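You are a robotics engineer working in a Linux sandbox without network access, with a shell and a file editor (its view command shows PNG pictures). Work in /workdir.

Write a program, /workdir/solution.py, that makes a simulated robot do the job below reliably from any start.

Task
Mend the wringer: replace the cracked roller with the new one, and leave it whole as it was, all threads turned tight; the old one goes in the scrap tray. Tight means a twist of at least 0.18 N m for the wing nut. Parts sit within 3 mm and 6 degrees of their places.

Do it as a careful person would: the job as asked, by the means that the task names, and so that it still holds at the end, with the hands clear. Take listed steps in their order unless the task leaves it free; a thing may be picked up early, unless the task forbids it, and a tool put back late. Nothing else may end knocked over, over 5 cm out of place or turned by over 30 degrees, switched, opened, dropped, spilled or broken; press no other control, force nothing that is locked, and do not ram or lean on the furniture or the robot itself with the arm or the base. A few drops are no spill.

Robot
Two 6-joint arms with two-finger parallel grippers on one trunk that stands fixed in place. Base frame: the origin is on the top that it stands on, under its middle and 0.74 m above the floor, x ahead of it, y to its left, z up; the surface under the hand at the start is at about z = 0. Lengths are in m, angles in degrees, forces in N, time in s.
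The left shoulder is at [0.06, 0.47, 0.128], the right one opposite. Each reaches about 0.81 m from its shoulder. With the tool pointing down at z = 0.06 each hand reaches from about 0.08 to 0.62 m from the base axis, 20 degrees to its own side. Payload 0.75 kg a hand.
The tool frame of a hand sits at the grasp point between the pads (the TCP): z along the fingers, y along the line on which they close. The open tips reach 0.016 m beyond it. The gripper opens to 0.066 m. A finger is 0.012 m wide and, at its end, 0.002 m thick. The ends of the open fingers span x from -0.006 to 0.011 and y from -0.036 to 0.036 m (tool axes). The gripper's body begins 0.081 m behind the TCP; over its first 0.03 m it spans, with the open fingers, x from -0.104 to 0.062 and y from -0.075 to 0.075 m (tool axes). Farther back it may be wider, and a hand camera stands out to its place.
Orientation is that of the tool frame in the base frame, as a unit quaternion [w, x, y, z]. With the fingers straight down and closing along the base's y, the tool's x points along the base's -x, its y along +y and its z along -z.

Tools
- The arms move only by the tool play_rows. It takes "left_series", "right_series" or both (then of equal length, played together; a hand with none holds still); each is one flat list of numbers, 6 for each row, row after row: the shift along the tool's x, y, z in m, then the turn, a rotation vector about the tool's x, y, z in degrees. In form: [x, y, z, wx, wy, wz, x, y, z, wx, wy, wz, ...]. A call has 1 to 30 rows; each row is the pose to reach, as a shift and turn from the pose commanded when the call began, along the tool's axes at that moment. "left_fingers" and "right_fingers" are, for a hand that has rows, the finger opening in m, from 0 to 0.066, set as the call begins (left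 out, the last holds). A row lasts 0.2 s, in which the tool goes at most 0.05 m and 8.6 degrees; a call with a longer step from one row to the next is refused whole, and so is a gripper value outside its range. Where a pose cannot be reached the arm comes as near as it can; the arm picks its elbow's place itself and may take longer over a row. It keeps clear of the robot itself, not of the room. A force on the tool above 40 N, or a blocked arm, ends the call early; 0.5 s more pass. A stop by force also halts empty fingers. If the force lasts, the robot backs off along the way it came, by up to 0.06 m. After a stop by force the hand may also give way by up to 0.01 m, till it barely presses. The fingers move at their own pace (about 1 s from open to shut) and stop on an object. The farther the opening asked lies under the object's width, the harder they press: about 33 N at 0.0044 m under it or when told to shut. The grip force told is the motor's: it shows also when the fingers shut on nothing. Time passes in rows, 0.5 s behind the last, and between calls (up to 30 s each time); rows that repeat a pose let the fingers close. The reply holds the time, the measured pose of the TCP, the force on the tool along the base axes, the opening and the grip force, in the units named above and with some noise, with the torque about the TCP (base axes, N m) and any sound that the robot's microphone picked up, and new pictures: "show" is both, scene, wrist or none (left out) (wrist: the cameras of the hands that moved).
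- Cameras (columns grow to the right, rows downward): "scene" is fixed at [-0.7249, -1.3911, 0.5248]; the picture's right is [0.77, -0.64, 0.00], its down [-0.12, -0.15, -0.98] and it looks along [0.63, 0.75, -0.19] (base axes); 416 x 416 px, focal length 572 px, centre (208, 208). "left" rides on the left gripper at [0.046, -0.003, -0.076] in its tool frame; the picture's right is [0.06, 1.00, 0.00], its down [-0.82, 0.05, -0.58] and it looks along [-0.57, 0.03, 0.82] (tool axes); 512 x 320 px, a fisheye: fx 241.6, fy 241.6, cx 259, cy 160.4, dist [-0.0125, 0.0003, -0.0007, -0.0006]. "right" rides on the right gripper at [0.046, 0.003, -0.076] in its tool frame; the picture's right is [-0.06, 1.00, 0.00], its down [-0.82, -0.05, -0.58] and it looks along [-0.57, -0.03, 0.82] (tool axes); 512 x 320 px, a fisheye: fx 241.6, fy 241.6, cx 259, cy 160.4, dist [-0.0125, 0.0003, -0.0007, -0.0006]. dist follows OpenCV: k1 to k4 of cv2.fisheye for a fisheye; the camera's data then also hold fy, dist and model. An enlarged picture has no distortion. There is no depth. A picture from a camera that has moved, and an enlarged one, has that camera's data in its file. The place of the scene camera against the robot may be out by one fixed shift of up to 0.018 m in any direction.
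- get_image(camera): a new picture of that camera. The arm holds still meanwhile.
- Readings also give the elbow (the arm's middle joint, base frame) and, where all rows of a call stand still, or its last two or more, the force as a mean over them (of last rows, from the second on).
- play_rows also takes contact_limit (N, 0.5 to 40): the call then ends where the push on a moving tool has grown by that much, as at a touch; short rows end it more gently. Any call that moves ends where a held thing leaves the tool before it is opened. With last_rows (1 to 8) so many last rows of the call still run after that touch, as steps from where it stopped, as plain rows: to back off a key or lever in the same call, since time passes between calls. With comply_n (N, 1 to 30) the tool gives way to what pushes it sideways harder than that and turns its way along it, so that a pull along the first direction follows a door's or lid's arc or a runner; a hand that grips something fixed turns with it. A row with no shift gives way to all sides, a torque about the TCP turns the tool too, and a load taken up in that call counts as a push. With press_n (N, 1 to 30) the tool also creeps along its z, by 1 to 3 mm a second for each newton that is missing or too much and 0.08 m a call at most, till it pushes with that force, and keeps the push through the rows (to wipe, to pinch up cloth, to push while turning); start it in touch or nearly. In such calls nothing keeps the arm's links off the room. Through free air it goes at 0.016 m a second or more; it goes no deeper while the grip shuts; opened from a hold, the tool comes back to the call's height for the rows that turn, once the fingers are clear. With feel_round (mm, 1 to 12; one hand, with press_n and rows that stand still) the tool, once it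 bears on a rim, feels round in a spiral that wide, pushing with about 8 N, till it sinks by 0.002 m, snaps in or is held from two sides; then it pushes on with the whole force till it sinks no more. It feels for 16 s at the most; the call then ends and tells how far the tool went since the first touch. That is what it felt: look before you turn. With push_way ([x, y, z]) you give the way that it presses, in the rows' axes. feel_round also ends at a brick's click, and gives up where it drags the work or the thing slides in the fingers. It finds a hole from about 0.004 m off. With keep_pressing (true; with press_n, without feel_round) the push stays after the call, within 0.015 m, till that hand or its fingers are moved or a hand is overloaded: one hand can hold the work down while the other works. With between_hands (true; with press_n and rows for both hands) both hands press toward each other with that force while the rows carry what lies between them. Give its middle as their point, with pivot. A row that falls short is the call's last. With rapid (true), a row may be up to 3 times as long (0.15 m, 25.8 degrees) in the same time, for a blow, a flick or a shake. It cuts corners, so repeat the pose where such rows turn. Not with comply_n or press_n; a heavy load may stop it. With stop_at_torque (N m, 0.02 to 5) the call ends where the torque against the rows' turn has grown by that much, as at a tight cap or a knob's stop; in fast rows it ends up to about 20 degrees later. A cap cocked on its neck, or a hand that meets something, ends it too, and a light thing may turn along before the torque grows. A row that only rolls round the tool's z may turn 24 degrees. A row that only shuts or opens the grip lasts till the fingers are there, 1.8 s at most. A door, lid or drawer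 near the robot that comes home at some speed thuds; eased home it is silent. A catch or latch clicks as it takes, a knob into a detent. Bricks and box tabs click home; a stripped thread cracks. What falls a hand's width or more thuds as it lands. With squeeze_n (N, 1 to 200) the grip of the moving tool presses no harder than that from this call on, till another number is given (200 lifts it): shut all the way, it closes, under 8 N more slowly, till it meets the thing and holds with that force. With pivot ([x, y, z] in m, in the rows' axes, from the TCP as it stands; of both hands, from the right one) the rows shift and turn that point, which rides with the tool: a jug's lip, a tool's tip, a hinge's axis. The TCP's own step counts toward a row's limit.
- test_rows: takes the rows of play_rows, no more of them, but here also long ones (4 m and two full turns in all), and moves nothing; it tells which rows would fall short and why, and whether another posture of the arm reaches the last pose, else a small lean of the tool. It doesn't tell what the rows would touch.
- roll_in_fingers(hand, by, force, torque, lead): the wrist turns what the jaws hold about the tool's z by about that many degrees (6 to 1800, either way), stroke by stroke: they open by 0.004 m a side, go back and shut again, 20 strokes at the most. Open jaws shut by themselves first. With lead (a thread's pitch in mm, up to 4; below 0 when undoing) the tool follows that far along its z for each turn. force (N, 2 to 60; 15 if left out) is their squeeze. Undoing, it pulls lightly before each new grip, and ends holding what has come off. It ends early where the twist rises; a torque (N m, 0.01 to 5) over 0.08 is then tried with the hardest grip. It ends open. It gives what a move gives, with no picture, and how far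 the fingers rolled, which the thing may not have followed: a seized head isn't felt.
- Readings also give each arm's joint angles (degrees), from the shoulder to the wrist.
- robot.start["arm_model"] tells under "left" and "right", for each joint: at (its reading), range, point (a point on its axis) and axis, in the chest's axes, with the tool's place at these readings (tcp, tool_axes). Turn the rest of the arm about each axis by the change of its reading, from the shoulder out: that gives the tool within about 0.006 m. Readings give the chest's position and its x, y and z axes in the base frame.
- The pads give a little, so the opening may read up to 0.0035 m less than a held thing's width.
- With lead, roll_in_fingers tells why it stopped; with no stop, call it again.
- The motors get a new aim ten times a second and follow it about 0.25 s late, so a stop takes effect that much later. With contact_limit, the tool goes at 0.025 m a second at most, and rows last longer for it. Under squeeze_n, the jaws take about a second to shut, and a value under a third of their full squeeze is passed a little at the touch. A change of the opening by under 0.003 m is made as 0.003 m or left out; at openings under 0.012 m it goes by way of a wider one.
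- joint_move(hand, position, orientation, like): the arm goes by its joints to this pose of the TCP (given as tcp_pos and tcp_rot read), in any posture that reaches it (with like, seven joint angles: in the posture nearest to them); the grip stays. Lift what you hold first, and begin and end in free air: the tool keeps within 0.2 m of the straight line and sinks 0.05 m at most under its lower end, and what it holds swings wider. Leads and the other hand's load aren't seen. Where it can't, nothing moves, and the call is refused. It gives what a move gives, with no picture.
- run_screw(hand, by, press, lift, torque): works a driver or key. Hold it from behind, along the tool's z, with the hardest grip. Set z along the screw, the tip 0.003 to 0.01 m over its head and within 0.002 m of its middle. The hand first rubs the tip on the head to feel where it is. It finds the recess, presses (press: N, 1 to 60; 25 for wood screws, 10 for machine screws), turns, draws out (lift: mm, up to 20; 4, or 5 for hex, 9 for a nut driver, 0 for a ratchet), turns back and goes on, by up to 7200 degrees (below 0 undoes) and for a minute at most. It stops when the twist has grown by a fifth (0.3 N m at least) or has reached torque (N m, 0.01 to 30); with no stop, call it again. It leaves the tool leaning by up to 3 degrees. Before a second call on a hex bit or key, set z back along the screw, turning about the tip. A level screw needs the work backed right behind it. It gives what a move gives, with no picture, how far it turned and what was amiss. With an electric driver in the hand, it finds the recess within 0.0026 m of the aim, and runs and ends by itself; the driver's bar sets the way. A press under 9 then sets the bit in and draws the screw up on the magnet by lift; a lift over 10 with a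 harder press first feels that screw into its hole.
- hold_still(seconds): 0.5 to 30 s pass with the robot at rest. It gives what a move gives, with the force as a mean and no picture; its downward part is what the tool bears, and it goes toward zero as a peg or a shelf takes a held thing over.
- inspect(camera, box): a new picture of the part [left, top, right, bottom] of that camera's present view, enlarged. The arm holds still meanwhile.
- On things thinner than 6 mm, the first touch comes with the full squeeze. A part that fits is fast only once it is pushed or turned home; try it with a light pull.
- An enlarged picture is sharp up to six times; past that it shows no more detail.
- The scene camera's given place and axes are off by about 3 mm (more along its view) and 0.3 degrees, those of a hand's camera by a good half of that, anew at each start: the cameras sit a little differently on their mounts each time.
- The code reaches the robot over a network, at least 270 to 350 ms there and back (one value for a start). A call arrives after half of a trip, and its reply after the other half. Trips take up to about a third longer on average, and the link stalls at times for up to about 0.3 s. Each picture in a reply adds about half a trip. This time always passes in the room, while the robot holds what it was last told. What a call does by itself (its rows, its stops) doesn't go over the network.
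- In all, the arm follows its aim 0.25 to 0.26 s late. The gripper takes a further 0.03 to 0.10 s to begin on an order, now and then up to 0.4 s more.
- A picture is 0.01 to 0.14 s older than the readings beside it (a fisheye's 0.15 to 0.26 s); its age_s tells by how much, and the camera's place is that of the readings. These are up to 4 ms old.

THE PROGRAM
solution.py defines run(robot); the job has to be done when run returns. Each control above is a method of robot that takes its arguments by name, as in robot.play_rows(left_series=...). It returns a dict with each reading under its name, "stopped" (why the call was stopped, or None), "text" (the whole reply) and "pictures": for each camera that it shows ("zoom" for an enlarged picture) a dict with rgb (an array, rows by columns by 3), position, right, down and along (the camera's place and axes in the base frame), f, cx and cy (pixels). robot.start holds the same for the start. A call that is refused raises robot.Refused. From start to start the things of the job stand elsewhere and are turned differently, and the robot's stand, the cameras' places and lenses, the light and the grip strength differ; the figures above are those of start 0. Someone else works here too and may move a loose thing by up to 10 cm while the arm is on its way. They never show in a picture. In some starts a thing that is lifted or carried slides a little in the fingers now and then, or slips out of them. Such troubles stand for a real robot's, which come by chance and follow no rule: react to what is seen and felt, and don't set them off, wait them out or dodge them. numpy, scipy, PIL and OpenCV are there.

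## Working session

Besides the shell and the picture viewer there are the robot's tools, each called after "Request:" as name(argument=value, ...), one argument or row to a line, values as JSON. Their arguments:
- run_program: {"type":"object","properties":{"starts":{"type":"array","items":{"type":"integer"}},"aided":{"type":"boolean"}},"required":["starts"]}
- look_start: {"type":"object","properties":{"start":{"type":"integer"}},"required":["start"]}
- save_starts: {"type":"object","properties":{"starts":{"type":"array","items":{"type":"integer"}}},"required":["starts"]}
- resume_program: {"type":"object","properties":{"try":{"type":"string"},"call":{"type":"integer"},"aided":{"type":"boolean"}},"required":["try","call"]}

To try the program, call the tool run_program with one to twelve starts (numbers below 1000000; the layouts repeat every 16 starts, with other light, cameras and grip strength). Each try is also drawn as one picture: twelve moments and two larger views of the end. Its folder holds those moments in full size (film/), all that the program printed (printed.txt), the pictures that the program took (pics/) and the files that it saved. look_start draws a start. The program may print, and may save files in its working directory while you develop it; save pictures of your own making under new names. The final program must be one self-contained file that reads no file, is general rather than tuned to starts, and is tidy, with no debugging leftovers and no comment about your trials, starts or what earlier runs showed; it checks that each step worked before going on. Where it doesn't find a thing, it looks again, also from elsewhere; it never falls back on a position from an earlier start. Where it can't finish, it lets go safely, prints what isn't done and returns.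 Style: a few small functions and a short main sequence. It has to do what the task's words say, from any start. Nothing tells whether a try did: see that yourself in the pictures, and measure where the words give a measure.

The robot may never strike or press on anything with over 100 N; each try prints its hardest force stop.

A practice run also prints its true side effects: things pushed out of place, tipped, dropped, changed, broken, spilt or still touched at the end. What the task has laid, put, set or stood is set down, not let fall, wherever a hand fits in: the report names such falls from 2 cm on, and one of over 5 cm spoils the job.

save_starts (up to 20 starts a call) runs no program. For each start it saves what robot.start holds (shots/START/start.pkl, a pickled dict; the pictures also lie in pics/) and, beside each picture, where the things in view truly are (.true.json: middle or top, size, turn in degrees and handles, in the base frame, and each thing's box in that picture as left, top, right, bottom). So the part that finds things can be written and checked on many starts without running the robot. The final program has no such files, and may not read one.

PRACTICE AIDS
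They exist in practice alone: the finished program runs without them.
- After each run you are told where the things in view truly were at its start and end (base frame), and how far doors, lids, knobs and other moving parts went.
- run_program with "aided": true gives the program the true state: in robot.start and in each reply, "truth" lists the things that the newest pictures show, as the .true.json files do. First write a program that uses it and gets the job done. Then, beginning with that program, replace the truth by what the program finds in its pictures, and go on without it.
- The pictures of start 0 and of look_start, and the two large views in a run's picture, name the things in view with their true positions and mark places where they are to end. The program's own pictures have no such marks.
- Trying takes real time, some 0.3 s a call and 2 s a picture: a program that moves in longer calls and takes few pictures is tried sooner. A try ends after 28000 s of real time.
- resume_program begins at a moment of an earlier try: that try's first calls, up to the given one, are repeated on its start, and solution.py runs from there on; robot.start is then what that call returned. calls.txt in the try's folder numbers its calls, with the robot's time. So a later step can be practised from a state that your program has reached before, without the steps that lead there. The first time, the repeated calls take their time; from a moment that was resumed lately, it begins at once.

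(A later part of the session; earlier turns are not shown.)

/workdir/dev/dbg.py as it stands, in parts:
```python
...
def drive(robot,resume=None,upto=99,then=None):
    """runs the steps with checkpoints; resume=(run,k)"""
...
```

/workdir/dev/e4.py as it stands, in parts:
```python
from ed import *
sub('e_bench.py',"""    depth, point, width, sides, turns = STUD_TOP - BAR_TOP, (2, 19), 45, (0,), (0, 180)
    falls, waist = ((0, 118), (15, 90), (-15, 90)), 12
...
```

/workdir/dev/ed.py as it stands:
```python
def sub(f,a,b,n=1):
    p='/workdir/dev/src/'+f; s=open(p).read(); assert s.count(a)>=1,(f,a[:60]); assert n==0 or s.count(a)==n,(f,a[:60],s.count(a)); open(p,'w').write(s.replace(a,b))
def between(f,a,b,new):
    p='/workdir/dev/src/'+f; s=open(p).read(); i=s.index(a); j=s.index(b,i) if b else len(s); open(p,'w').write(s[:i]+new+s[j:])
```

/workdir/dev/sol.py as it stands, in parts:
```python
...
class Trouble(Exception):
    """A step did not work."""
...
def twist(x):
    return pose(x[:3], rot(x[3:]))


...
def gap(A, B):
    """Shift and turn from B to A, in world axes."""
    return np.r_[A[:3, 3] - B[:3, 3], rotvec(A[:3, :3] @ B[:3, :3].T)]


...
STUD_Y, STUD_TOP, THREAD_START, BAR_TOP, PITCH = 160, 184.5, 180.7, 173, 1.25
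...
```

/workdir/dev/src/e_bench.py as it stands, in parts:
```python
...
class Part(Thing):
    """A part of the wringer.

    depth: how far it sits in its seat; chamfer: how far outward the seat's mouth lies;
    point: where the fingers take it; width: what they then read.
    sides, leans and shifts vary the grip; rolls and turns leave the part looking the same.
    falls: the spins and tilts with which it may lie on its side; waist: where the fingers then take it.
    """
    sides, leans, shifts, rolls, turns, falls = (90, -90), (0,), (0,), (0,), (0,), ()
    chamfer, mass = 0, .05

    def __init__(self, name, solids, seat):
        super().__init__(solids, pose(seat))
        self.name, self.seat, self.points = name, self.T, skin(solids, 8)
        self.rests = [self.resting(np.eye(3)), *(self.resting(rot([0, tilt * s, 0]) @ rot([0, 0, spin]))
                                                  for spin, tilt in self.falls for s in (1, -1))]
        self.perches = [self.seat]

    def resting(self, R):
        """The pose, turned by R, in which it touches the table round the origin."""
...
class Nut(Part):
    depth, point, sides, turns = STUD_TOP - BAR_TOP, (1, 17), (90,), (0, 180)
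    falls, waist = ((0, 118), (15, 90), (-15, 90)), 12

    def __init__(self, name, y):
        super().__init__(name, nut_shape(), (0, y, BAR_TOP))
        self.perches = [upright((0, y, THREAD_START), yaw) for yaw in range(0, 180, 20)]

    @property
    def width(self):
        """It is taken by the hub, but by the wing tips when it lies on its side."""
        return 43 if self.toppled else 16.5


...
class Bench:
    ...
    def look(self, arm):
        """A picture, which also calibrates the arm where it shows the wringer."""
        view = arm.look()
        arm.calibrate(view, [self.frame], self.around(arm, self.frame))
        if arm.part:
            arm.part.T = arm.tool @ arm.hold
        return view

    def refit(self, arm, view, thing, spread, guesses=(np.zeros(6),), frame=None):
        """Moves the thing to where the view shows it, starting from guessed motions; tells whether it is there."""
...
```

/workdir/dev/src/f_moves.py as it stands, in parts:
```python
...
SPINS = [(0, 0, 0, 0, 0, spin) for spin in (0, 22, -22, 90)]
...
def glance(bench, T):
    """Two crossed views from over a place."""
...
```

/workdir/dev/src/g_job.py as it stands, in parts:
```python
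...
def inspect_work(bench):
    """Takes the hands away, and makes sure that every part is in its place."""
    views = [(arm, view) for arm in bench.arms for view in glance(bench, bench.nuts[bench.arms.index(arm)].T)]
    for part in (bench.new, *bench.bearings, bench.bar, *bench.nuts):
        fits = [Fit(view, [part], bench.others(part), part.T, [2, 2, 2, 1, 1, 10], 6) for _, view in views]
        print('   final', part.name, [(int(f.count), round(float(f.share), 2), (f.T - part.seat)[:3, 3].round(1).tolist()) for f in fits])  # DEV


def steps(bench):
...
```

```bash
cd /workdir && cat dev/src/f_moves.py dev/src/g_job.py
```

```text
# ---------------------------------------------------------------- planning

OVERVIEWS = [(300, 170), (210, 110), (260, 380)]
APPROACH = 45


def overview(arm, number):
    x, y = OVERVIEWS[number]
    return arm.base @ down((x, y * arm.side, 300), 0, -12)


def ways(arm, start, goal, clear):
    """Corner poses of ways from start to goal: straight across or round by the front, low and short ones first."""
    found, heights = [], range(0, 301, 15)
    columns = [[T for T in (raised(end, max(0, z - end[2, 3])) for z in heights) if clear(T)] for end in (start, goal)]
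    for z in sorted({T[2, 3] for column in columns for T in column}) if all(columns) else ():
        A, B = (min(column, key=lambda T: abs(T[2, 3] - z)) for column in columns)
        between, top = arm.line(A, B, 10), max(A[2, 3], B[2, 3])
        found.append((A[2, 3] + B[2, 3], [A, B]))
        for turned, y in product((.5, 0, 1), (0, 150, 300)):
            corner = pose((-120, y * arm.side, top), between[int(turned * (len(between) - 1))][:3, :3])
            found.append((2 * top + 100 + (norm(gap(corner, A)[:3]) + norm(gap(corner, B)[:3])) / 10, [A, corner, B]))
    return [way for _, way in sorted(found, key=lambda f: f[0])]


def travel(bench, arm, goal, **options):
    """Moves the hand, and what it holds, along a clear way."""
    start, around, points = arm.tool, bench.around(arm, arm.part), hand_points(round(arm.opening) if arm.part else OPEN)
    if (np.abs(gap(goal, start))[[0, 1, 3, 4, 5]] < (8, 8, 3, 3, 5)).all():
        return arm.move(goal, step=15, **options)
    if arm.part:
        points = np.vstack([points, apply(arm.hold, arm.part.points)])

    def clear(T):
        swept = apply(T, points)
        return 170 < arm.stretch(T) < REACH + 8 - margin / 2 and swept[:, 2].min() > 12 and clear_of(swept, around, margin)

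    for margin in (14, 9, 5, 1):
        for way in ways(arm, start, goal, clear):
            if all(clear(T) for A, B in zip(way, way[1:]) for T in arm.line(A, B, 15)):
                print('   travel', arm.name, margin, [T[:3, 3].round().tolist() for T in way])  # DEV
                stops = [B for A, B in zip([start, *way], [*way, goal]) if norm(gap(A, B)) > .01]
                return arm.move(*stops, step=20 if arm.part else 35, **options)
    raise Trouble(f'the {arm.name} hand has no clear way')


def retire(bench, arm):
    if np.abs(gap(arm.tool, overview(arm, 2))).max() > 25:
        travel(bench, arm, overview(arm, 2))


def effort(arm, part, T, grip):
    """How awkward the grip is with the part at T: a tilted hand, a twisted wrist, a stretched arm."""
    tool = T @ grip
    return (np.degrees(np.arccos(min(1, -tool[2, 2]))) / 10 + abs(arm.wrist(tool) - arm.bearing(tool)) / 400 * on_wringer(T)
            + max(0, arm.stretch(raised(tool, part.lift(T))) - 560) / 8)


def easiest(bench, arm, part, poses, grip, margin):
    """Of some poses of the part, the easiest one at which the open hand has room for this grip, or None."""
    hand = np.vstack([hand_points(part.opening), hand_points(part.width)])
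    for T in sorted(poses, key=lambda T: round(effort(arm, part, T, grip), 2)):
        tool = T @ grip
        if all(arm.stretch(P) < REACH for P in (raised(tool, part.lift(T)), backed(tool, APPROACH))):
            heights = apply(tool, hand)[:, 2] - min(0, apply(T, part.points)[:, 2].min())
            if ((heights > np.where(hand[:, 2] < -40, margin + 5, -1)).all() and clear_of(apply(tool, hand), bench.others(part), margin)
                    and all(map(arm.reaches, (tool, raised(tool, part.lift(T)), backed(tool, APPROACH))))):
                return T


def plan(bench, part, goals):
    """The easiest arm and grip to bring the part to one of the goals. A round part is turned to suit."""
    def cost(arm, grip):
        ends = sum(min(effort(arm, part, T, grip) for T in poses) for poses in (part.alike(part.T), goals))
        return ends + abs(grip[1, 3]) / 8 + arm.stretch(part.T @ grip) / 300

    options = sorted(product(bench.arms, part.grips()), key=lambda option: cost(*option))
    for margin, (arm, grip) in product((10, 6, 3, 0), options):
        start = easiest(bench, arm, part, part.alike(part.T), grip, margin)
        if start is not None and easiest(bench, arm, part, goals, grip, margin) is not None:
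            part.T = start
            return arm, grip
    raise Trouble(f'no hand can move the {part.name}')


def parking(bench, part, R=np.eye(3)):
    """Poses of the part, turned by R, on bare table and clear of all else; the handiest first."""
    def free(T):
        points = apply(T, part.points)
        return (all(200 + margin < arm.stretch(down(T[:3, 3])) < REACH - 20 for arm in arms)
                and norm(gap(T, bench.body.T)[:2]) > 175 and bench.bare.at(points, 'table').min() > .35
                and clear_of(points, bench.others(part), margin) and clear_of(points, reserved, margin + 12))

    carrier, rest = bench.holder(part) or bench.nearest(part.T), part.resting(R)
    reserved = [thing for owner, thing in bench.reserved.items() if owner is not part]
    yaws = range(0, 360, 45) if part.toppled else (0, 90, 180, 270) if part.small else (0, 30, -30, 90, -90)
    spots = [upright((x, y, 0), yaw) @ rest for x in range(-220, 200, 20) for y in range(-500, 500, 20) for yaw in yaws]
    spots.sort(key=lambda T: norm([T[0, 3] + 110, T[1, 3] - 1.7 * part.seat[1, 3], wrap(heading(T), 180) * (not part.toppled)]))
    for arms, margin in product(({carrier, bench.nearest(part.seat)}, {carrier}), (38, 28, 18)):
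        found = list(islice(filter(free, spots), 20 * len(yaws)))
        if len(found) > len(yaws):
            return found
    raise Trouble(f'there is no room for the {part.name}')


# ---------------------------------------------------------------- looking

SPINS = [(0, 0, 0, 0, 0, spin) for spin in (0, 22, -22, 90)]
SLIPS = [(0, 0, z, 0, tilt, 0) for z in (0, 6, 12) for tilt in (0, 8, -8, 16, -16)]


def survey(bench):
    """Views of the whole table."""
    views = []
    for arm, number in product(bench.arms, range(len(OVERVIEWS))):
        travel(bench, arm, overview(arm, number), opening=OPEN)
        views.append(bench.look(arm))
    return views


def glance(bench, T):
    """Two crossed views from over a place."""
    arm = bench.nearest(T)
    retire(bench, bench.other(arm))
    views, around = [], bench.around(arm)
    for turn in (-45, 45):
        for back, z in product(np.linspace(0, .5, 6), (200, 250, 290)):
            x, y, _ = T[:3, 3] + back * (overview(arm, 0)[:3, 3] - T[:3, 3])
            post = down((x, y, z), arm.bearing(down(T[:3, 3])) + turn)
            if arm.reaches(post) and clear_of(apply(post, hand_points(OPEN)), around, 40):
                travel(bench, arm, post, opening=OPEN)
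                views.append(bench.look(arm))
                break
    return views


def find_again(bench, thing):
    """Looks for a thing that may have been moved or have fallen: close by, and then all over the table."""
    def close_by():
        return bench.search(thing, glance(bench, thing.T), (thing.T, *thing.perches), thing.T[:2, 3], (280, 280))

    if not (close_by() or bench.search(thing, survey(bench)) and close_by()):
        raise Trouble(f'the {thing.name} is nowhere to be seen')


def measure(bench, arm):
    """Finds how the part sits in the fingers; tells whether it saw that."""
    part, view = arm.part, bench.look(arm)
    seen = bench.refit(arm, view, part, [3, .7, 2, .7, 4, 6 if part.small else .5], SLIPS, view.tool)
    if part.small:
        bench.refit(arm, arm.look(zoom=[176, 50, 336, 210]), part, [1.5, .5, 1, .5, 2, 8], frame=view.tool)
    arm.hold = inv(arm.tool) @ part.T
    return seen


def watch(bench, arm):
    """Has the other hand look at the end of a long part over the wringer; tells whether it saw it.

    What is amiss along the part is put down to the grip, and the rest to the arm.
    """
    helper, part = bench.other(arm), arm.part
    post = down((-15, 215 * helper.side, part.seat[2, 3] + 100 if part is bench.bar else 235), 0, 6)
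    if np.abs(gap(helper.tool, post)).max() > 15:
        travel(bench, helper, post)
    guesses = [(0, y, 0, 0, 0, 0) for y in (0, 7, -7, 14, -14)]
    seen = bench.refit(helper, bench.look(helper), part, [2, 4, 1, 1, .2, .7], guesses, pose(part.T[:3, 3]))
    arm.errors[18:] += gap(part.T @ inv(arm.hold), arm.tool) * (1, 0, 1, 1, 1, 1)
    arm.hold = inv(arm.tool) @ part.T
    return seen


# ---------------------------------------------------------------- handling

def shut_on(arm, part, T):
    """Goes in to the tool pose T and shuts the fingers on the part."""
    arm.move(backed(T, 6), step=10)
    arm.move(T, step=4)
    arm.settle(T, .8, 2)
    error = gap(arm.tool, T)  # DEV
    arm.grip(0)
    print('   shut', part.name, error, arm.opening, arm.value('contact_force'))  # DEV
    if abs(arm.opening - part.width) > 3.5:
        back_off(arm, part.opening)
        raise Lost(f'the fingers did not get the {part.name}')
    arm.load(part)
    arm.hold[1, 3] = 0


def lift(bench, arm):
    start, height = arm.tool, arm.part.lift(arm.part.T)
    arm.move(raised(start, height / 2), step=5, free=False)
    arm.move(raised(start, height), step=5)
    measure(bench, arm)


def fetch(bench, part, goals):
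    """Picks the part up so that it can go to one of the goals."""
    for _ in range(3):
        arm, grip = plan(bench, part, goals)
        print('  plan', part.name, arm.name, 'shift %.0f lean %.0f' % (grip[1, 3], np.degrees(np.arcsin(grip[1, 2]))), rotvec(part.T[:3, :3]).round())  # DEV
        retire(bench, bench.other(arm))
        travel(bench, arm, backed(part.T @ grip, APPROACH), opening=part.opening)
        expected, view, tilt = part.T, bench.look(arm), 3 if part.toppled else .2 if part.small else 1.7
        if not part.fitted and not bench.refit(arm, view, part, [5, 5, 3, tilt, tilt, 6], SPINS):
            raise Lost(f'the {part.name} is not where it was')
        if np.abs(gap(part.T, expected)).max() < 7:
            shut_on(arm, part, part.T @ grip)
            lift(bench, arm)
            return arm
    raise Lost(f'the {part.name} keeps moving')


def lower(arm, T, start):
    """Lowers the hand from a height over the tool pose T till it bears on something."""
    for height in (*np.linspace(start, 0, int(start / 8) + 2)[1:], -3, -5, -7, -9, -11, -14):
        arm.move(raised(T, height), step=3, free=False)
        print('   lower %.1f' % height, gap(arm.tool, raised(T, height))[:3], arm.value('contact_force'))  # DEV
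        if gap(arm.tool, T)[2] - height > (5.5 if height >= 0 else 4) + 6 * arm.part.mass:
            return


def set_down(bench, arm, goals):
    """Brings the held part to rest at one of the goals."""
    part = arm.part
    choices = (easiest(bench, arm, part, goals, inv(arm.hold), margin) for margin in (10, 6, 3, -2))
    goal = next((T for T in choices if T is not None), None)
    if goal is None:
        raise Trouble(f'the {arm.name} hand has nowhere to put the {part.name}')
    fitting = on_wringer(goal)
    entrance = part.depth + part.seat[2, 3] - goal[2, 3] if fitting else 26 * (part is bench.old)
    aim = pose([0, np.sign(goal[1, 3]) * part.chamfer * fitting, 0]) @ goal
    travel(bench, arm, raised(aim, entrance + 14) @ inv(arm.hold))
    for look in (measure,) if not fitting else (measure, measure) if part.small else (measure, watch, watch):
        if not look(bench, arm) and fitting:
            raise Trouble(f'the {part.name} cannot be made out in the hand')
        arm.settle(raised(aim, entrance + 7) @ inv(arm.hold), .6 if fitting else 2)
    lower(arm, aim @ inv(arm.hold), entrance + 7)
    DEV.lowered(bench, arm, goal)  # DEV
    if fitting and not part.small:
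        measure(bench, arm)
    print('  set down', part.name, gap(part.T, goal))  # DEV
    if not (np.abs(gap(part.T, goal)) < ((6, 6, max(3, entrance / 3), 3.5, 3.5, 6) if fitting else 12)).all():
        print('  off by', gap(part.T, goal))  # DEV
        arm.move(raised(aim, entrance + 14) @ inv(arm.hold), step=5, free=False)
        raise Trouble(f'the {part.name} did not go home')


def back_off(arm, opening):
    arm.grip(opening)
    arm.move(backed(arm.tool, APPROACH), step=10)


def release(bench, arm):
    """Lets go of the part and makes sure that it stays."""
    part, opening = arm.part, min(OPEN, arm.opening + 28)
    arm.load(None)
    arm.relax()
    back_off(arm, opening)
    if part.small and not part.toppled and not part.fitted:
        part.T = upright((*part.T[:2, 3], 0), heading(part.T))
    view = bench.look(arm)
    if not bench.refit(arm, view, part, [1, 2, 1, .3, .3, 2] if part.fitted else [4, 4, 2, .3, .3, 8]) and not part.fitted:
        raise Lost(f'the {part.name} did not stay where it was put')


def detour(bench, part, failures):
    """Where the part has to go first, if anywhere.

    One that has toppled is tipped back onto its foot, or else moved as it lies to where the hand has room for that.
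    After three failures, a part is put down to be taken anew.
    """
    if part.toppled:
        tip = rot(unit(np.cross(part.T[:3, 2], (0, 0, 1))) * (0 if failures % 2 else 90))
        return parking(bench, part, tip @ part.T[:3, :3])
    return parking(bench, part) if failures % 4 == 3 else None


def bring(bench, part, goals, finish=release):
    """Takes the part to one of the poses that the function `goals` gives."""
    failures = 0
    for _ in range(24):
        try:
            stops = detour(bench, part, failures)
            places = stops or goals(bench, part)
            if not (stops or part.fitted or bench.holder(part)) and any(norm(gap(part.T, T)[:3]) < 30 for T in places):
                return
            arm = bench.holder(part) or fetch(bench, part, places)
            set_down(bench, arm, places)
            if not stops:
                return finish(bench, arm)
            release(bench, arm)
            failures = 0
        except Lost as trouble:
            print(trouble)
            DEV.trouble(bench, trouble)  # DEV
            find_again(bench, part)
            failures = 0
        except Trouble as trouble:
            print(trouble)
            DEV.trouble(bench, trouble)  # DEV
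            failures += 1
    raise Trouble(f'the {part.name} could not be moved')
# ---------------------------------------------------------------- wing nuts

UNDO, DO_UP = 1, -1


def nut_grip(arm, nut, way):
    """The grip on the hub that leaves the longest stroke that way."""
    middle = arm.bearing(down(nut.T[:3, 3])) - 75 * way
    yaw = middle + wrap(heading(nut.T) + 90 - middle, 180)
    return upright((*nut.T[:2, 3], max(BAR_TOP + 2.3, nut.T[2, 3]) + nut.point[1]), yaw) @ down((nut.point[0], 0, 0))


def take_nut(bench, arm, nut, way):
    """Grips the nut on its stud."""
    height = nut.T[2, 3]
    bench.refit(arm, bench.look(arm), nut, [1.5, 1.5, .3, .3, .3, 20], SPINS)
    nut.T = upright((*nut.T[:2, 3], height), heading(nut.T))
    T = nut_grip(arm, nut, way)
    arm.move(T, step=8)
    arm.settle(T, .8, 2)
    error = gap(arm.tool, T)[:3]  # DEV
    arm.grip(0)
    print('  take', nut.name, '%.1f' % height, round(heading(nut.T)), error, arm.opening)  # DEV
    nut.T = upright((*nut.seat[:2, 3], height), heading(nut.T))
    return abs(arm.opening - nut.width) < 3.5


def stroke(arm, nut, way):
    """Turns the gripped nut by up to half a turn; tells whether it went all the way without coming tight."""
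    start, before, T = arm.command, arm.wrist(arm.tool), nut.T
    angle = min(180, 165 - way * (before - arm.bearing(arm.tool)))
    rows = [start @ twist([0, 0, 0, 0, 0, -way * a]) for a in np.linspace(0, angle, 9 if way == UNDO else 13)[1:]]
    done = arm.play(rows) if way == UNDO else arm.play(rows, stop_at_torque=.25)
    turned = arm.wrist(arm.tool) - before
    nut.T = T @ twist([0, 0, turned / 360 * PITCH, 0, 0, turned])
    print('   stroke %.0f' % turned, arm.value('wrist_torque'), arm.value('contact_force'))  # DEV
    return done


def comes_off(arm):
    """Pulls lightly on the gripped nut; one that is on its thread holds the hand back."""
    start, height = arm.command, arm.tool[2, 3]
    for pull, rise in ((8, .8), (14, 5)):
        if not arm.play([raised(start, pull)] * 2):
            return False
        print('   pull', pull, '%.1f' % (arm.tool[2, 3] - height), arm.value('contact_force'))  # DEV
        if arm.tool[2, 3] - height < rise or arm.value('contact_force')[2] < -8:
            arm.play([start])
            return False
    return True


def wind_back(arm, nut, way):
    """Opens the fingers and turns the hand back over the nut for the next stroke."""
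    arm.grip(60)
    start, angle = raised(arm.command, 10), arm.wrist(nut_grip(arm, nut, way)) - arm.wrist(arm.tool)
    arm.play([start @ twist([0, 0, 0, 0, 0, -a]) for a in (0, angle / 2, angle)])


def unscrew(bench, nut):
    arm = bench.arms[bench.nuts.index(nut)]
    travel(bench, arm, raised(nut_grip(arm, nut, UNDO), 30), opening=60)
    for _ in range(30):
        if take_nut(bench, arm, nut, UNDO):
            stroke(arm, nut, UNDO)
            hold = inv(arm.tool) @ nut.T
            if nut.T[2, 3] > THREAD_START - 1.5 and comes_off(arm):
                nut.T = arm.tool @ hold
                arm.load(nut)
                return put_aside(bench, nut)
        wind_back(arm, nut, UNDO)
    raise Trouble(f'the {nut.name} does not come off')


def start_thread(bench, arm):
    """Gives the nut that rests on its stud a first half turn, and makes sure that the thread has taken it."""
    nut = arm.part
    arm.play([raised(arm.lead(arm.read, arm.q), -2)])
    stroke(arm, nut, DO_UP)
    if comes_off(arm):
        raise Trouble(f'the thread did not take the {nut.name}')
    arm.load(None)
    nut.T = upright((*nut.seat[:2, 3], THREAD_START - PITCH / 2), heading(nut.T))


def on_stud(bench, nut):
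    place = (*nut.seat[:2, 3], THREAD_START)
    return [upright(place, bench.arms[bench.nuts.index(nut)].bearing(down(place)) + 15)]


def screw_on(bench, nut):
    arm = bench.arms[bench.nuts.index(nut)]
    bring(bench, nut, on_stud, start_thread)
    stops = 0
    for _ in range(30):
        wind_back(arm, nut, DO_UP)
        if take_nut(bench, arm, nut, DO_UP):
            stops = 0 if stroke(arm, nut, DO_UP) else stops + 1
            if stops == 2 and nut.T[2, 3] < BAR_TOP + 2:
                nut.T[2, 3] = BAR_TOP
                return back_off(arm, 60)
    raise Trouble(f'the {nut.name} does not come tight')


# ---------------------------------------------------------------- the job

def find_wringer(bench, arm):
    """Looks for the wringer, and makes its frame the arm's world."""
    whole = Thing([Solid(s.colour, apply(t.T, s.points)) for t in (bench.frame, bench.bar, bench.old) for s in t.solids],
                  yaws=range(-60, 61, 4))
    for number in range(len(OVERVIEWS)):
        arm.move(overview(arm, number), opening=OPEN)
        view = arm.look()
        fits = [(Fit(view, [whole.at(T)], [], pose(view.tool[:3, 3]), [15, 15, 8, 4, 4, 6], 24), T)
                for T, _ in Evidence([view], [bench.body], (350, 0), (330, 600)).best(whole, 3)]
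        for fit, T in sorted(fits, key=lambda f: -f[0].share):
            print('wringer', arm.name, T[:3, 3], heading(T), fit.T[:3, 3], '%.2f %d' % (fit.share, fit.count))  # DEV
            if fit.share > .6 and fit.count > 300:
                return arm.rebase(inv(upright(T[:3, 3], heading(fit.T))))
    raise Trouble(f'the {arm.name} camera does not find the wringer')


def calibrate(bench, arm):
    """Calibrates the arm by several views of the wringer and of its own fingers."""
    y, known, views, seen = STUD_Y * arm.side, [bench.frame, bench.bar, bench.old], [], 0
    for T in (arm.tool, down((-40, y, 270)), down((0, y, 235), -90 * arm.side), down((0, y, 235), 180), down((0, y, 235))):
        arm.move(T)
        views.append(arm.look())
        seen += arm.calibrate(views[-1], known, bench.nuts + bench.bearings)
        arm.adopt_base()
    if seen < 3:
        raise Trouble(f'the {arm.name} camera does not make out the wringer')
    arm.calibrate_mount(views)


def get_ready(bench):
    """Calibrates the arms on the wringer and finds the loose things."""
    for arm in bench.arms:
        arm.move(overview(arm, 2), opening=OPEN)
    for arm in bench.arms:
        find_wringer(bench, arm)
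        calibrate(bench, arm)
        arm.move(overview(arm, 2))
    bench.body.T = bench.arms[0].base
    views = survey(bench)
    for thing in (Thing(leaflet_shape(), yaws=range(-40, 41, 3)), bench.tray, Thing(cradle_shape()), bench.new):
        if bench.search(thing, views) or bench.search(thing, views + survey(bench)):
            bench.things.append(thing)
    if bench.tray not in bench.things or bench.new not in bench.things:
        raise Trouble('the scrap tray or the new roller is nowhere to be seen')
    bench.bare = Evidence(views, [bench.body], (0, 0), (420, 700))
    bench.bare.level(0, 'table')  # DEV
    bench.bare.maps = []  # DEV
    bench.reserved[bench.bar] = bench.bar.at(parking(bench, bench.bar)[0])


def put_aside(bench, part):
    bring(bench, part, parking)


def in_seat(bench, part):
    return part.alike(part.seat)


def put_in(bench, part):
    bring(bench, part, in_seat)


def in_tray(bench, roller):
    """Looks where the tray now is, and gives the roller's poses in it."""
    arm, tray = bench.holder(roller), bench.tray
    if arm:
        bench.search(tray, [bench.look(arm)], [tray.T], tray.T[:2, 3], (300, 300))
    else:
        find_again(bench, tray)
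    return roller.alike(tray.T @ pose([0, 0, 27]))


def scrap(bench, roller):
    for _ in range(4):
        bring(bench, roller, in_tray)
        if norm(gap(roller.T, in_tray(bench, roller)[0])[:3]) < 30:
            return
    raise Trouble(f'the {roller.name} is not in the tray')


def inspect_work(bench):
    """Takes the hands away, and makes sure that every part is in its place."""
    views = [(arm, view) for arm in bench.arms for view in glance(bench, bench.nuts[bench.arms.index(arm)].T)]
    for part in (bench.new, *bench.bearings, bench.bar, *bench.nuts):
        fits = [Fit(view, [part], bench.others(part), part.T, [2, 2, 2, 1, 1, 10], 6) for _, view in views]
        print('   final', part.name, [(int(f.count), round(float(f.share), 2), (f.T - part.seat)[:3, 3].round(1).tolist()) for f in fits])  # DEV


def steps(bench):
    return [('finding the things', get_ready),
            *((f'taking off the {nut.name}', unscrew, nut) for nut in bench.nuts),
            *((f'taking out the {part.name}', put_aside, part) for part in (bench.bar, *bench.bearings)),
            ('scrapping the cracked roller', scrap, bench.old),
            *((f'putting in the {part.name}', put_in, part) for part in (bench.new, *bench.bearings, bench.bar)),
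            *((f'screwing on the {nut.name}', screw_on, nut) for nut in bench.nuts),
            ('checking the work', inspect_work)]


def withdraw(bench, arm):
    """Puts down what the hand still holds, and takes the hand away."""
    if arm.part:
        with suppress(Trouble):
            set_down(bench, arm, parking(bench, arm.part))
    if arm.part:
        with suppress(Trouble):
            lower(arm, raised(arm.tool, -arm.part.T[2, 3]), arm.part.T[2, 3])
            release(bench, arm)
    with suppress(Trouble):
        if arm.opening < 40:
            back_off(arm, OPEN)
        retire(bench, arm)


def run(robot):
    bench = Bench(robot)
    todo = steps(bench)
    try:
        while todo:
            name, action, *arguments = todo[0]
            action(bench, *arguments)
            print('done:', todo.pop(0)[0])
    except (Trouble, robot.Refused) as trouble:
        print(f'{trouble}; not done:', ', '.join(name for name, *_ in todo))
    for arm in bench.arms:
        withdraw(bench, arm)
```

```bash
cd /workdir && cat dev/dbg.py && cat dev/ed.py dev/build.py && cat solution.py | head -60 && ls runs | tail -30
```

```text
"""dev: debugging helpers round sol.py"""
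import sol,json,glob,time
from sol import *
from rec import Rec,load,checkpoint,restore
np.set_printoptions(precision=2,suppress=True,linewidth=170)
def draw(view,things,others=(),scale=2):
    im=np.clip(np.exp(view.log)-12,0,255).astype(np.uint8)[...,::-1]
    im=cv2.resize(im,None,fx=scale,fy=scale,interpolation=cv2.INTER_CUBIC)
    if things:
        P,u,N,s=outline(view,things,others)
        for p,a,b in zip(u,*s): cv2.circle(im,tuple(np.round(((p+.5)*scale-.5)*8).astype(int).tolist()),7,(255,0,255) if a!=b else (0,255,255),-1,cv2.LINE_AA,3)
    return im
def grid(ims,cols,out='/workdir/dev/m.png',h=None):
    H=h or max(i.shape[0] for i in ims)
    ims=[cv2.resize(i,(int(i.shape[1]*H/i.shape[0]),H),interpolation=cv2.INTER_AREA if H<i.shape[0] else cv2.INTER_CUBIC) for i in ims]
    W=max(i.shape[1] for i in ims); ims=[np.pad(i,((0,0),(0,W-i.shape[1]),(0,0))) for i in ims]
    while len(ims)%cols: ims.append(np.zeros_like(ims[0]))
    cv2.imwrite(out,np.vstack([np.hstack(ims[k:k+cols]) for k in range(0,len(ims),cols)]))
def picfile(f):
    p=json.load(open(f+'.json')); p['rgb']=cv2.imread(f+'.png')[...,::-1].copy(); return p
def zoom(robot,cam,base,X,name,half=36):
    u=np.round(View(cam,base).project(np.array(X,float)))
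    r=robot.inspect(camera='scene', box=[int(u[0]-half),int(u[1]-half),int(u[0]+half),int(u[1]+half)])
    cv2.imwrite(name+'.png', r['pictures']['zoom']['rgb'][..., ::-1])
def true(robot,base,name,cam='left'):
    return [(apply(base,np.array(t['centre'])*1000),t['yaw'],t.get('tilt')) for t in robot.get_image(camera=cam).get('truth',[]) if t['name']==name]
def replay(run,ck,lo,hi,src=None):
    """yields (n,arm,view,entry) for hand pictures, with the calibration of a checkpoint"""
    class R:
        def __getattr__(s,k): return lambda **kw: s.r
    rb=Rec.__new__(Rec); rb.r=R(); b=restore(rb,src or run,ck)[0]; fake=R()
    for a in b.arms.values(): a.robot=fake
    for e in load(run):
        if 'left_tcp_pos' in e['r']:
            for a in b.arms.values(): a.reply=e['r']
        if lo<=e['n']<=hi and e['name'] in('get_image','inspect') and e['kw']['camera']!='scene':
            a=b.arms[e['kw']['camera']]; fake.r=e['r']; yield e['n'],a,a.look(e['kw'].get('box')),b
class Dev:
    robot=None; nfit=0
    def fit(s,b,arm,view,thing,fit):
        if s.robot and (fit.share<.6 or not 'nut' in getattr(thing,'name','') or arm.part):
            cv2.imwrite(f'fit_{s.robot.n:04d}.jpg',draw(view,[thing.at(fit.T)],b.around(arm,thing),1.5))
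    def lowered(s,b,arm,goal): pass
    def trouble(s,b,t):
        print('!! at call',s.robot and s.robot.n,flush=True)
sol.DEV=DEV=Dev()
def convert(o,robot):
    """a bench of the present classes with the state of a pickled one"""
    class R: start=o.arms[0].robot_start
    b=Bench(R)
    new={t.name:t for t in [*b.nuts,*b.bearings,b.bar,b.old,b.new,b.tray]}
    for a,oa in zip(b.arms,o.arms):
        for key,v in vars(oa).items():
            if key not in('part','robot','chain'): setattr(a,key,v)
        a.chain=Chain(R.start,a.name,a.base); a.part=oa.part and new[oa.part.name]; a.robot=robot
    shapes={2:leaflet_shape,3:cradle_shape}
    b.things=[b.body,b.frame]; b.body.T=o.body.T
    for t in o.things[2:]:
        n=new.get(t.name) or Thing(shapes[len(t.solids)]()); n.T=t.T; b.things.append(n)
    b.bare=o.bare; b.reserved={b.new:b.new,b.bar:b.bar.at(o.reserved[o.bar].T)}
    return b
def restore(robot,run,name,old=restore):
    import pickle,rec
    o=old(robot,run,name); d=sorted(glob.glob(f'/workdir/runs/{run}*'))[0]
    if not hasattr(o.arms[0],'robot_start'): o.arms[0].robot_start=rec.unpack(pickle.load(open(d+'/log.pkl','rb'))['r'])
    return o
def drive(robot,resume=None,upto=99,then=None):
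    """runs the steps with checkpoints; resume=(run,k)"""
    DEV.robot=robot=Rec(robot); k=0; t=time.time()
    if resume:
        k=resume[1]; b=convert(restore(robot,resume[0],str(k)),robot); k=resume[2] if len(resume)>2 else k
        for a in b.arms: a.reply=robot.start
    else: b=Bench(robot)
    out=open('summary.txt','w')
    import contextlib,sys,traceback
    with open('detail.txt','w',buffering=1) as f, contextlib.redirect_stdout(f):
        try:
            for name,action,*args in steps(b)[k:upto]:
                print('##',k,name); action(b,*args); k+=1; checkpoint(robot,str(k),b)
            if then: then(b)
            for arm in b.arms: retire(b,arm)
        except Exception: traceback.print_exc(file=f)
    L=open('detail.txt').read().splitlines()
    print('reached step',k,'calls',robot.n,'real %.0f s'%(time.time()-t),'cpu %.0f'%time.process_time())
    print(' | '.join([l[:130] for l in L if l and l[0] not in ' #=' and not l.startswith('wringer')][-14:]).replace(' | !! at call',' @'))
class Replay:
    """fake robot: gives the logged replies in order"""
    class Refused(Exception): pass
    def __init__(s,run): s.L=load(run); s.start=s.L[0]['r']; s.k=0; s.n=s.L[0]['n']
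    def __getattr__(s,name):
        def call(**kw):
            s.k+=1; e=s.L[s.k]; s.n=e['n']; assert e['name']==name,(e['n'],e['name'],name); return e['r']
        return call
def sub(f,a,b,n=1):
    p='/workdir/dev/src/'+f; s=open(p).read(); assert s.count(a)>=1,(f,a[:60]); assert n==0 or s.count(a)==n,(f,a[:60],s.count(a)); open(p,'w').write(s.replace(a,b))
def between(f,a,b,new):
    p='/workdir/dev/src/'+f; s=open(p).read(); i=s.index(a); j=s.index(b,i) if b else len(s); open(p,'w').write(s[:i]+new+s[j:])
import glob
s=''.join(open(f).read().rstrip()+'\n\n\n' for f in sorted(glob.glob('/workdir/dev/src/*.py'))).rstrip()+'\n'
open('/workdir/dev/sol.py','w').write(s)
open('/workdir/dev/final.py','w').write(''.join(l for l in s.splitlines(True) if not l.rstrip().endswith('# DEV')))
import sys; sys.path.insert(0,'/workdir/dev')
from dbg import *
def tail(r): return ' / '.join(l for l in r['text'].splitlines() if not l.startswith(('clock','left','right','chest')))
def exp(b):
    nut=b.nuts[1]; arm=b.arms[1]; goal=on_stud(b,nut)[0]; robot=arm.robot
    def say(tag): print('X',tag,robot.n,'t%.1f'%arm.reply['clock'],gap(nut.T,goal),arm.value('contact_force'),arm.opening,tail(arm.reply))
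    def tru(): print('X truth',[(t['centre'],t['yaw'],t['tilt']) for t in robot.get_image(camera='right')['truth'] if t['name']=='wing nut' and t['centre'][1]<0])
    fetch(b,nut,[goal]); travel(b,arm,raised(goal,18)@inv(arm.hold))
    for off in ((0,0),(1.5,0),(0,2.5),(-2,-2),(0,0)):
        aim=pose((*off,0))@goal
        for _ in range(2):
            measure(b,arm); arm.settle(raised(aim,11)@inv(arm.hold),.6)
        for h in (5,0,-3):
            arm.move(raised(aim,h)@inv(arm.hold),step=3,free=False); say(f'{off} lower {h}')
        tru()
        arm.play([arm.command]*2,press_n=5,feel_round=4); say('feel'); tru()
        arm.play([arm.command]*2); say('zero')
        arm.play([raised(arm.command,8)]*2); say('up8')
        arm.play([raised(arm.command,8)]*2); say('up16')
        print('X cmd-lead',gap(arm.command,arm.lead(arm.read,arm.q)))
        arm.move(raised(goal,18)@inv(arm.hold),step=5)
def run(robot):
    drive(robot,('021_start22',12),0,exp)
018_start5
019_start1
019_start11
019_start14
019_start5
020_start16
020_start18
020_start19
020_start20
020_start22
020_start23
020_start25
020_start26
020_start27
020_start28
020_start30
020_start31
021_start16
021_start18
021_start19
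021_start20
021_start22
021_start23
021_start25
021_start26
021_start27
021_start28
021_start30
021_start31
022_start22
```

```bash
cd /workdir/dev && cat > e5.py <<'EOF'
from ed import *
sub('e_bench.py',"""    falls: the spins and tilts with which it may lie on its side; waist: where the fingers then take it.
    \"\"\"
    sides, leans, shifts, rolls, turns, falls = (90, -90), (0,), (0,), (0,), (0,), ()
    chamfer, mass = 0, .05
""","""    falls: the spins and tilts with which it may lie on its side; waist: where the fingers then take it.
    tilts: the tilts in the fingers that the hand's own camera can tell apart.
    \"\"\"
    sides, leans, shifts, rolls, turns, falls = (90, -90), (0,), (0,), (0,), (0,), ()
    chamfer, mass, tilts = 0, .05, (0, 8, -8, 16, -16)
""")
sub('e_bench.py',"    falls, waist = ((0, 118), (15, 90), (-15, 90)), 12\n","    falls, waist, tilts = ((0, 118), (15, 90), (-15, 90)), 12, (0,)\n")
sub('f_moves.py',"SLIPS = [(0, 0, z, 0, tilt, 0) for z in (0, 6, 12) for tilt in (0, 8, -8, 16, -16)]\n","")
between('f_moves.py',"    part, view = arm.part, bench.look(arm)\n    seen","    arm.hold = inv(arm.tool) @ part.T\n    return seen\n\n\ndef watch","""    part, view = arm.part, bench.look(arm)
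    slips, tilt = [(0, 0, z, 0, tilt, 0) for z, tilt in product((0, 6, 12), part.tilts)], max(.5, max(part.tilts) / 4)
    seen = bench.refit(arm, view, part, [3, .7, 2, .7, tilt, 6 if part.small else .5], slips, view.tool)
    if part.small:
        bench.refit(arm, arm.look(zoom=[176, 50, 336, 210]), part, [1.5, .5, 1, .5, tilt / 2, 8], frame=view.tool)
""")
between('g_job.py',"def inspect_work(bench):","def steps(bench):",'''def inspect_work(bench):
    """Makes sure that the parts which show are still in their places."""
    for arm, nut in zip(bench.arms, bench.nuts):
        views = glance(bench, nut.T)
        for part in (bench.new, bench.bar, nut):
            guesses = SPINS if part.small else SPINS[:1]
            seen = any(bench.refit(arm, view, part, [2, 2, 1, .3, .3, 20 * part.small + .5], guesses) for view in views)
            print('   final', part.name, seen, gap(part.T, part.seat))  # DEV
            if not seen or norm(gap(part.T, part.seat)[:3]) > 5:
                raise Trouble(f'the {part.name} does not seem to be in its place')


''')
sub('g_job.py',"    nut.T = T @ twist([0, 0, turned / 360 * PITCH, 0, 0, turned])\n","    nut.T = T @ twist([0, 0, max(turned / 360 * PITCH, BAR_TOP - T[2, 3]), 0, 0, turned])\n")
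EOF
python3 e5.py && python3 build.py && cd /workdir && cat dev/mock.py && (python3 dev/mock.py q 0 5 2>&1 | tail -5)
```

```text
from dbg import *
import pickle,sys,io,contextlib,traceback
from truth import truth
class Fake:
    class Refused(Exception): pass
    def __init__(s,st): s.start=st; s.r=dict(st); s.rows=0; s.r['stopped']=None
    def play_rows(s,**kw):
        r=dict(s.r); r['stopped']=None
        for a in s.b.arms:
            if a.name+'_series' in kw:
                q=np.array(r[a.name+'_joint angles'])[Chain.JOINTS]; s.rows+=len(kw[a.name+'_series'])//6+2.5
                for row in np.reshape(kw[a.name+'_series'],(-1,6)):
                    T=a.command@twist(row*[1e3,1e3,1e3,1,1,1]); q=a.chain.inverse(T,q)
                    if (np.abs(q-a.chain.range.mean(1))>np.ptp(a.chain.range,axis=1)/2).any(): print('RANGE',a.name,q)
                B=inv(a.base)@T; r[a.name+'_tcp_pos']=B[:3,3]/1000; r[a.name+'_tcp_rot']=np.roll(Rotation.from_matrix(B[:3,:3]).as_quat(),1); r[a.name+'_joint angles']=np.insert(q,2,0)
                if a.name+'_fingers' in kw:
                    w=kw[a.name+'_fingers']
                    if w==0:
                        t=min((t for t in s.b.things if isinstance(t,Part)),key=lambda t:norm(apply(t.T,(0,0,t.point[1]))-T[:3,3])); w=t.width/1000
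                    r[a.name+'_grip_width']=w
        s.r=r; return r
class Bare:
    def __init__(s,base): s.B=inv(base)
    def at(s,P,c): P=apply(s.B,P); return 1.*((abs(P[:,1])<570)&(P[:,0]>60)&(P[:,0]<700))
def make(s):
    st=pickle.load(open(f'/workdir/shots/{s}/start.pkl','rb')); f=Fake(st); f.b=b=Bench(f); T={t['name']:t for t in truth(s)}
    c=np.array(T['pressure bar']['centre'])*1000; base=pose([-c[0],-c[1],0]); b.body.T=base; b.bare=Bare(base)
    for a in b.arms: a.rebase(base); a.give*=0
    def P(n,z=0,d=90): t=T[n]; return upright(apply(base,np.array(t['centre'])*1000)-(0,0,z),wrap(t['yaw']+d,180))
    b.new.T=P('new roller'); b.tray.T=P('scrap tray',15,0)
    b.things+=[b.new,b.tray,Thing(cradle_shape(),P('roller cradle',21)),Thing(leaflet_shape(),P('wringer leaflet',133))]
    class V: tool=np.eye(4)
    b.look=lambda arm:V; b.refit=b.search=lambda *a,**k:True
    for a in b.arms: a.look=lambda **k:V; a.move(overview(a,2))
    b.reserved.update({b.bar:b.bar.at(T) for T in parking(b,b.bar)[:1]}); return b
def low(arm,T,*a): arm.move(T); return 0
sol.lower=low
sol.find_again=lambda b,t: glance(b,t.T) if len(glance(b,t.T))==2 else print('FEW GLANCES')
real=sol.stroke
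def stroke(arm,nut,way):
    for a in [arm]: a.nut=nut
    if way<0 and nut.T[2,3]<173.1: return False
    real(arm,nut,way); return True
sol.stroke=stroke; sol.comes_off=lambda arm: arm.part is None and arm.nut.T[2,3]>180.5
def dry(b,verbose=False):
    out=[]; f=io.StringIO()
    with contextlib.redirect_stdout(f):
        try:
            for name,action,*args in steps(b)[1:-1]:
                t=time.time(); print('##',name); action(b,*args); print('## at',args[0].T[:3,3].round(),round(heading(args[0].T)),'%.1fs'%(time.time()-t))
            for n in b.nuts: sol.find_again(b,n)
        except Exception: traceback.print_exc(file=f)
    return f.getvalue().splitlines()
if __name__=='__main__':
    for s in map(int,sys.argv[2:]):
        t=time.time(); b=make(s); L=dry(b); print('=====',s,'%.0fs'%(time.time()-t),'robot %.0f s'%(b.arms[0].robot.rows*.2))
        for l in L:
            if sys.argv[1]=='v' and (l[0]!=' ' or 'plan' in l or 'Error' in l or 'File' in l) or l[0] not in ' #' or 'File' in l: print(l[:150])
===== 0 25s robot 797 s
===== 5 21s robot 794 s
```

```bash
cd /workdir && cat > solution.py <<'EOF'
import sys; sys.path.insert(0,'/workdir/dev')
from dbg import *
def run(robot):
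    drive(robot)
EOF
cp dev/sol.py dev/old/sol23.py
```

```text
(no output)
```

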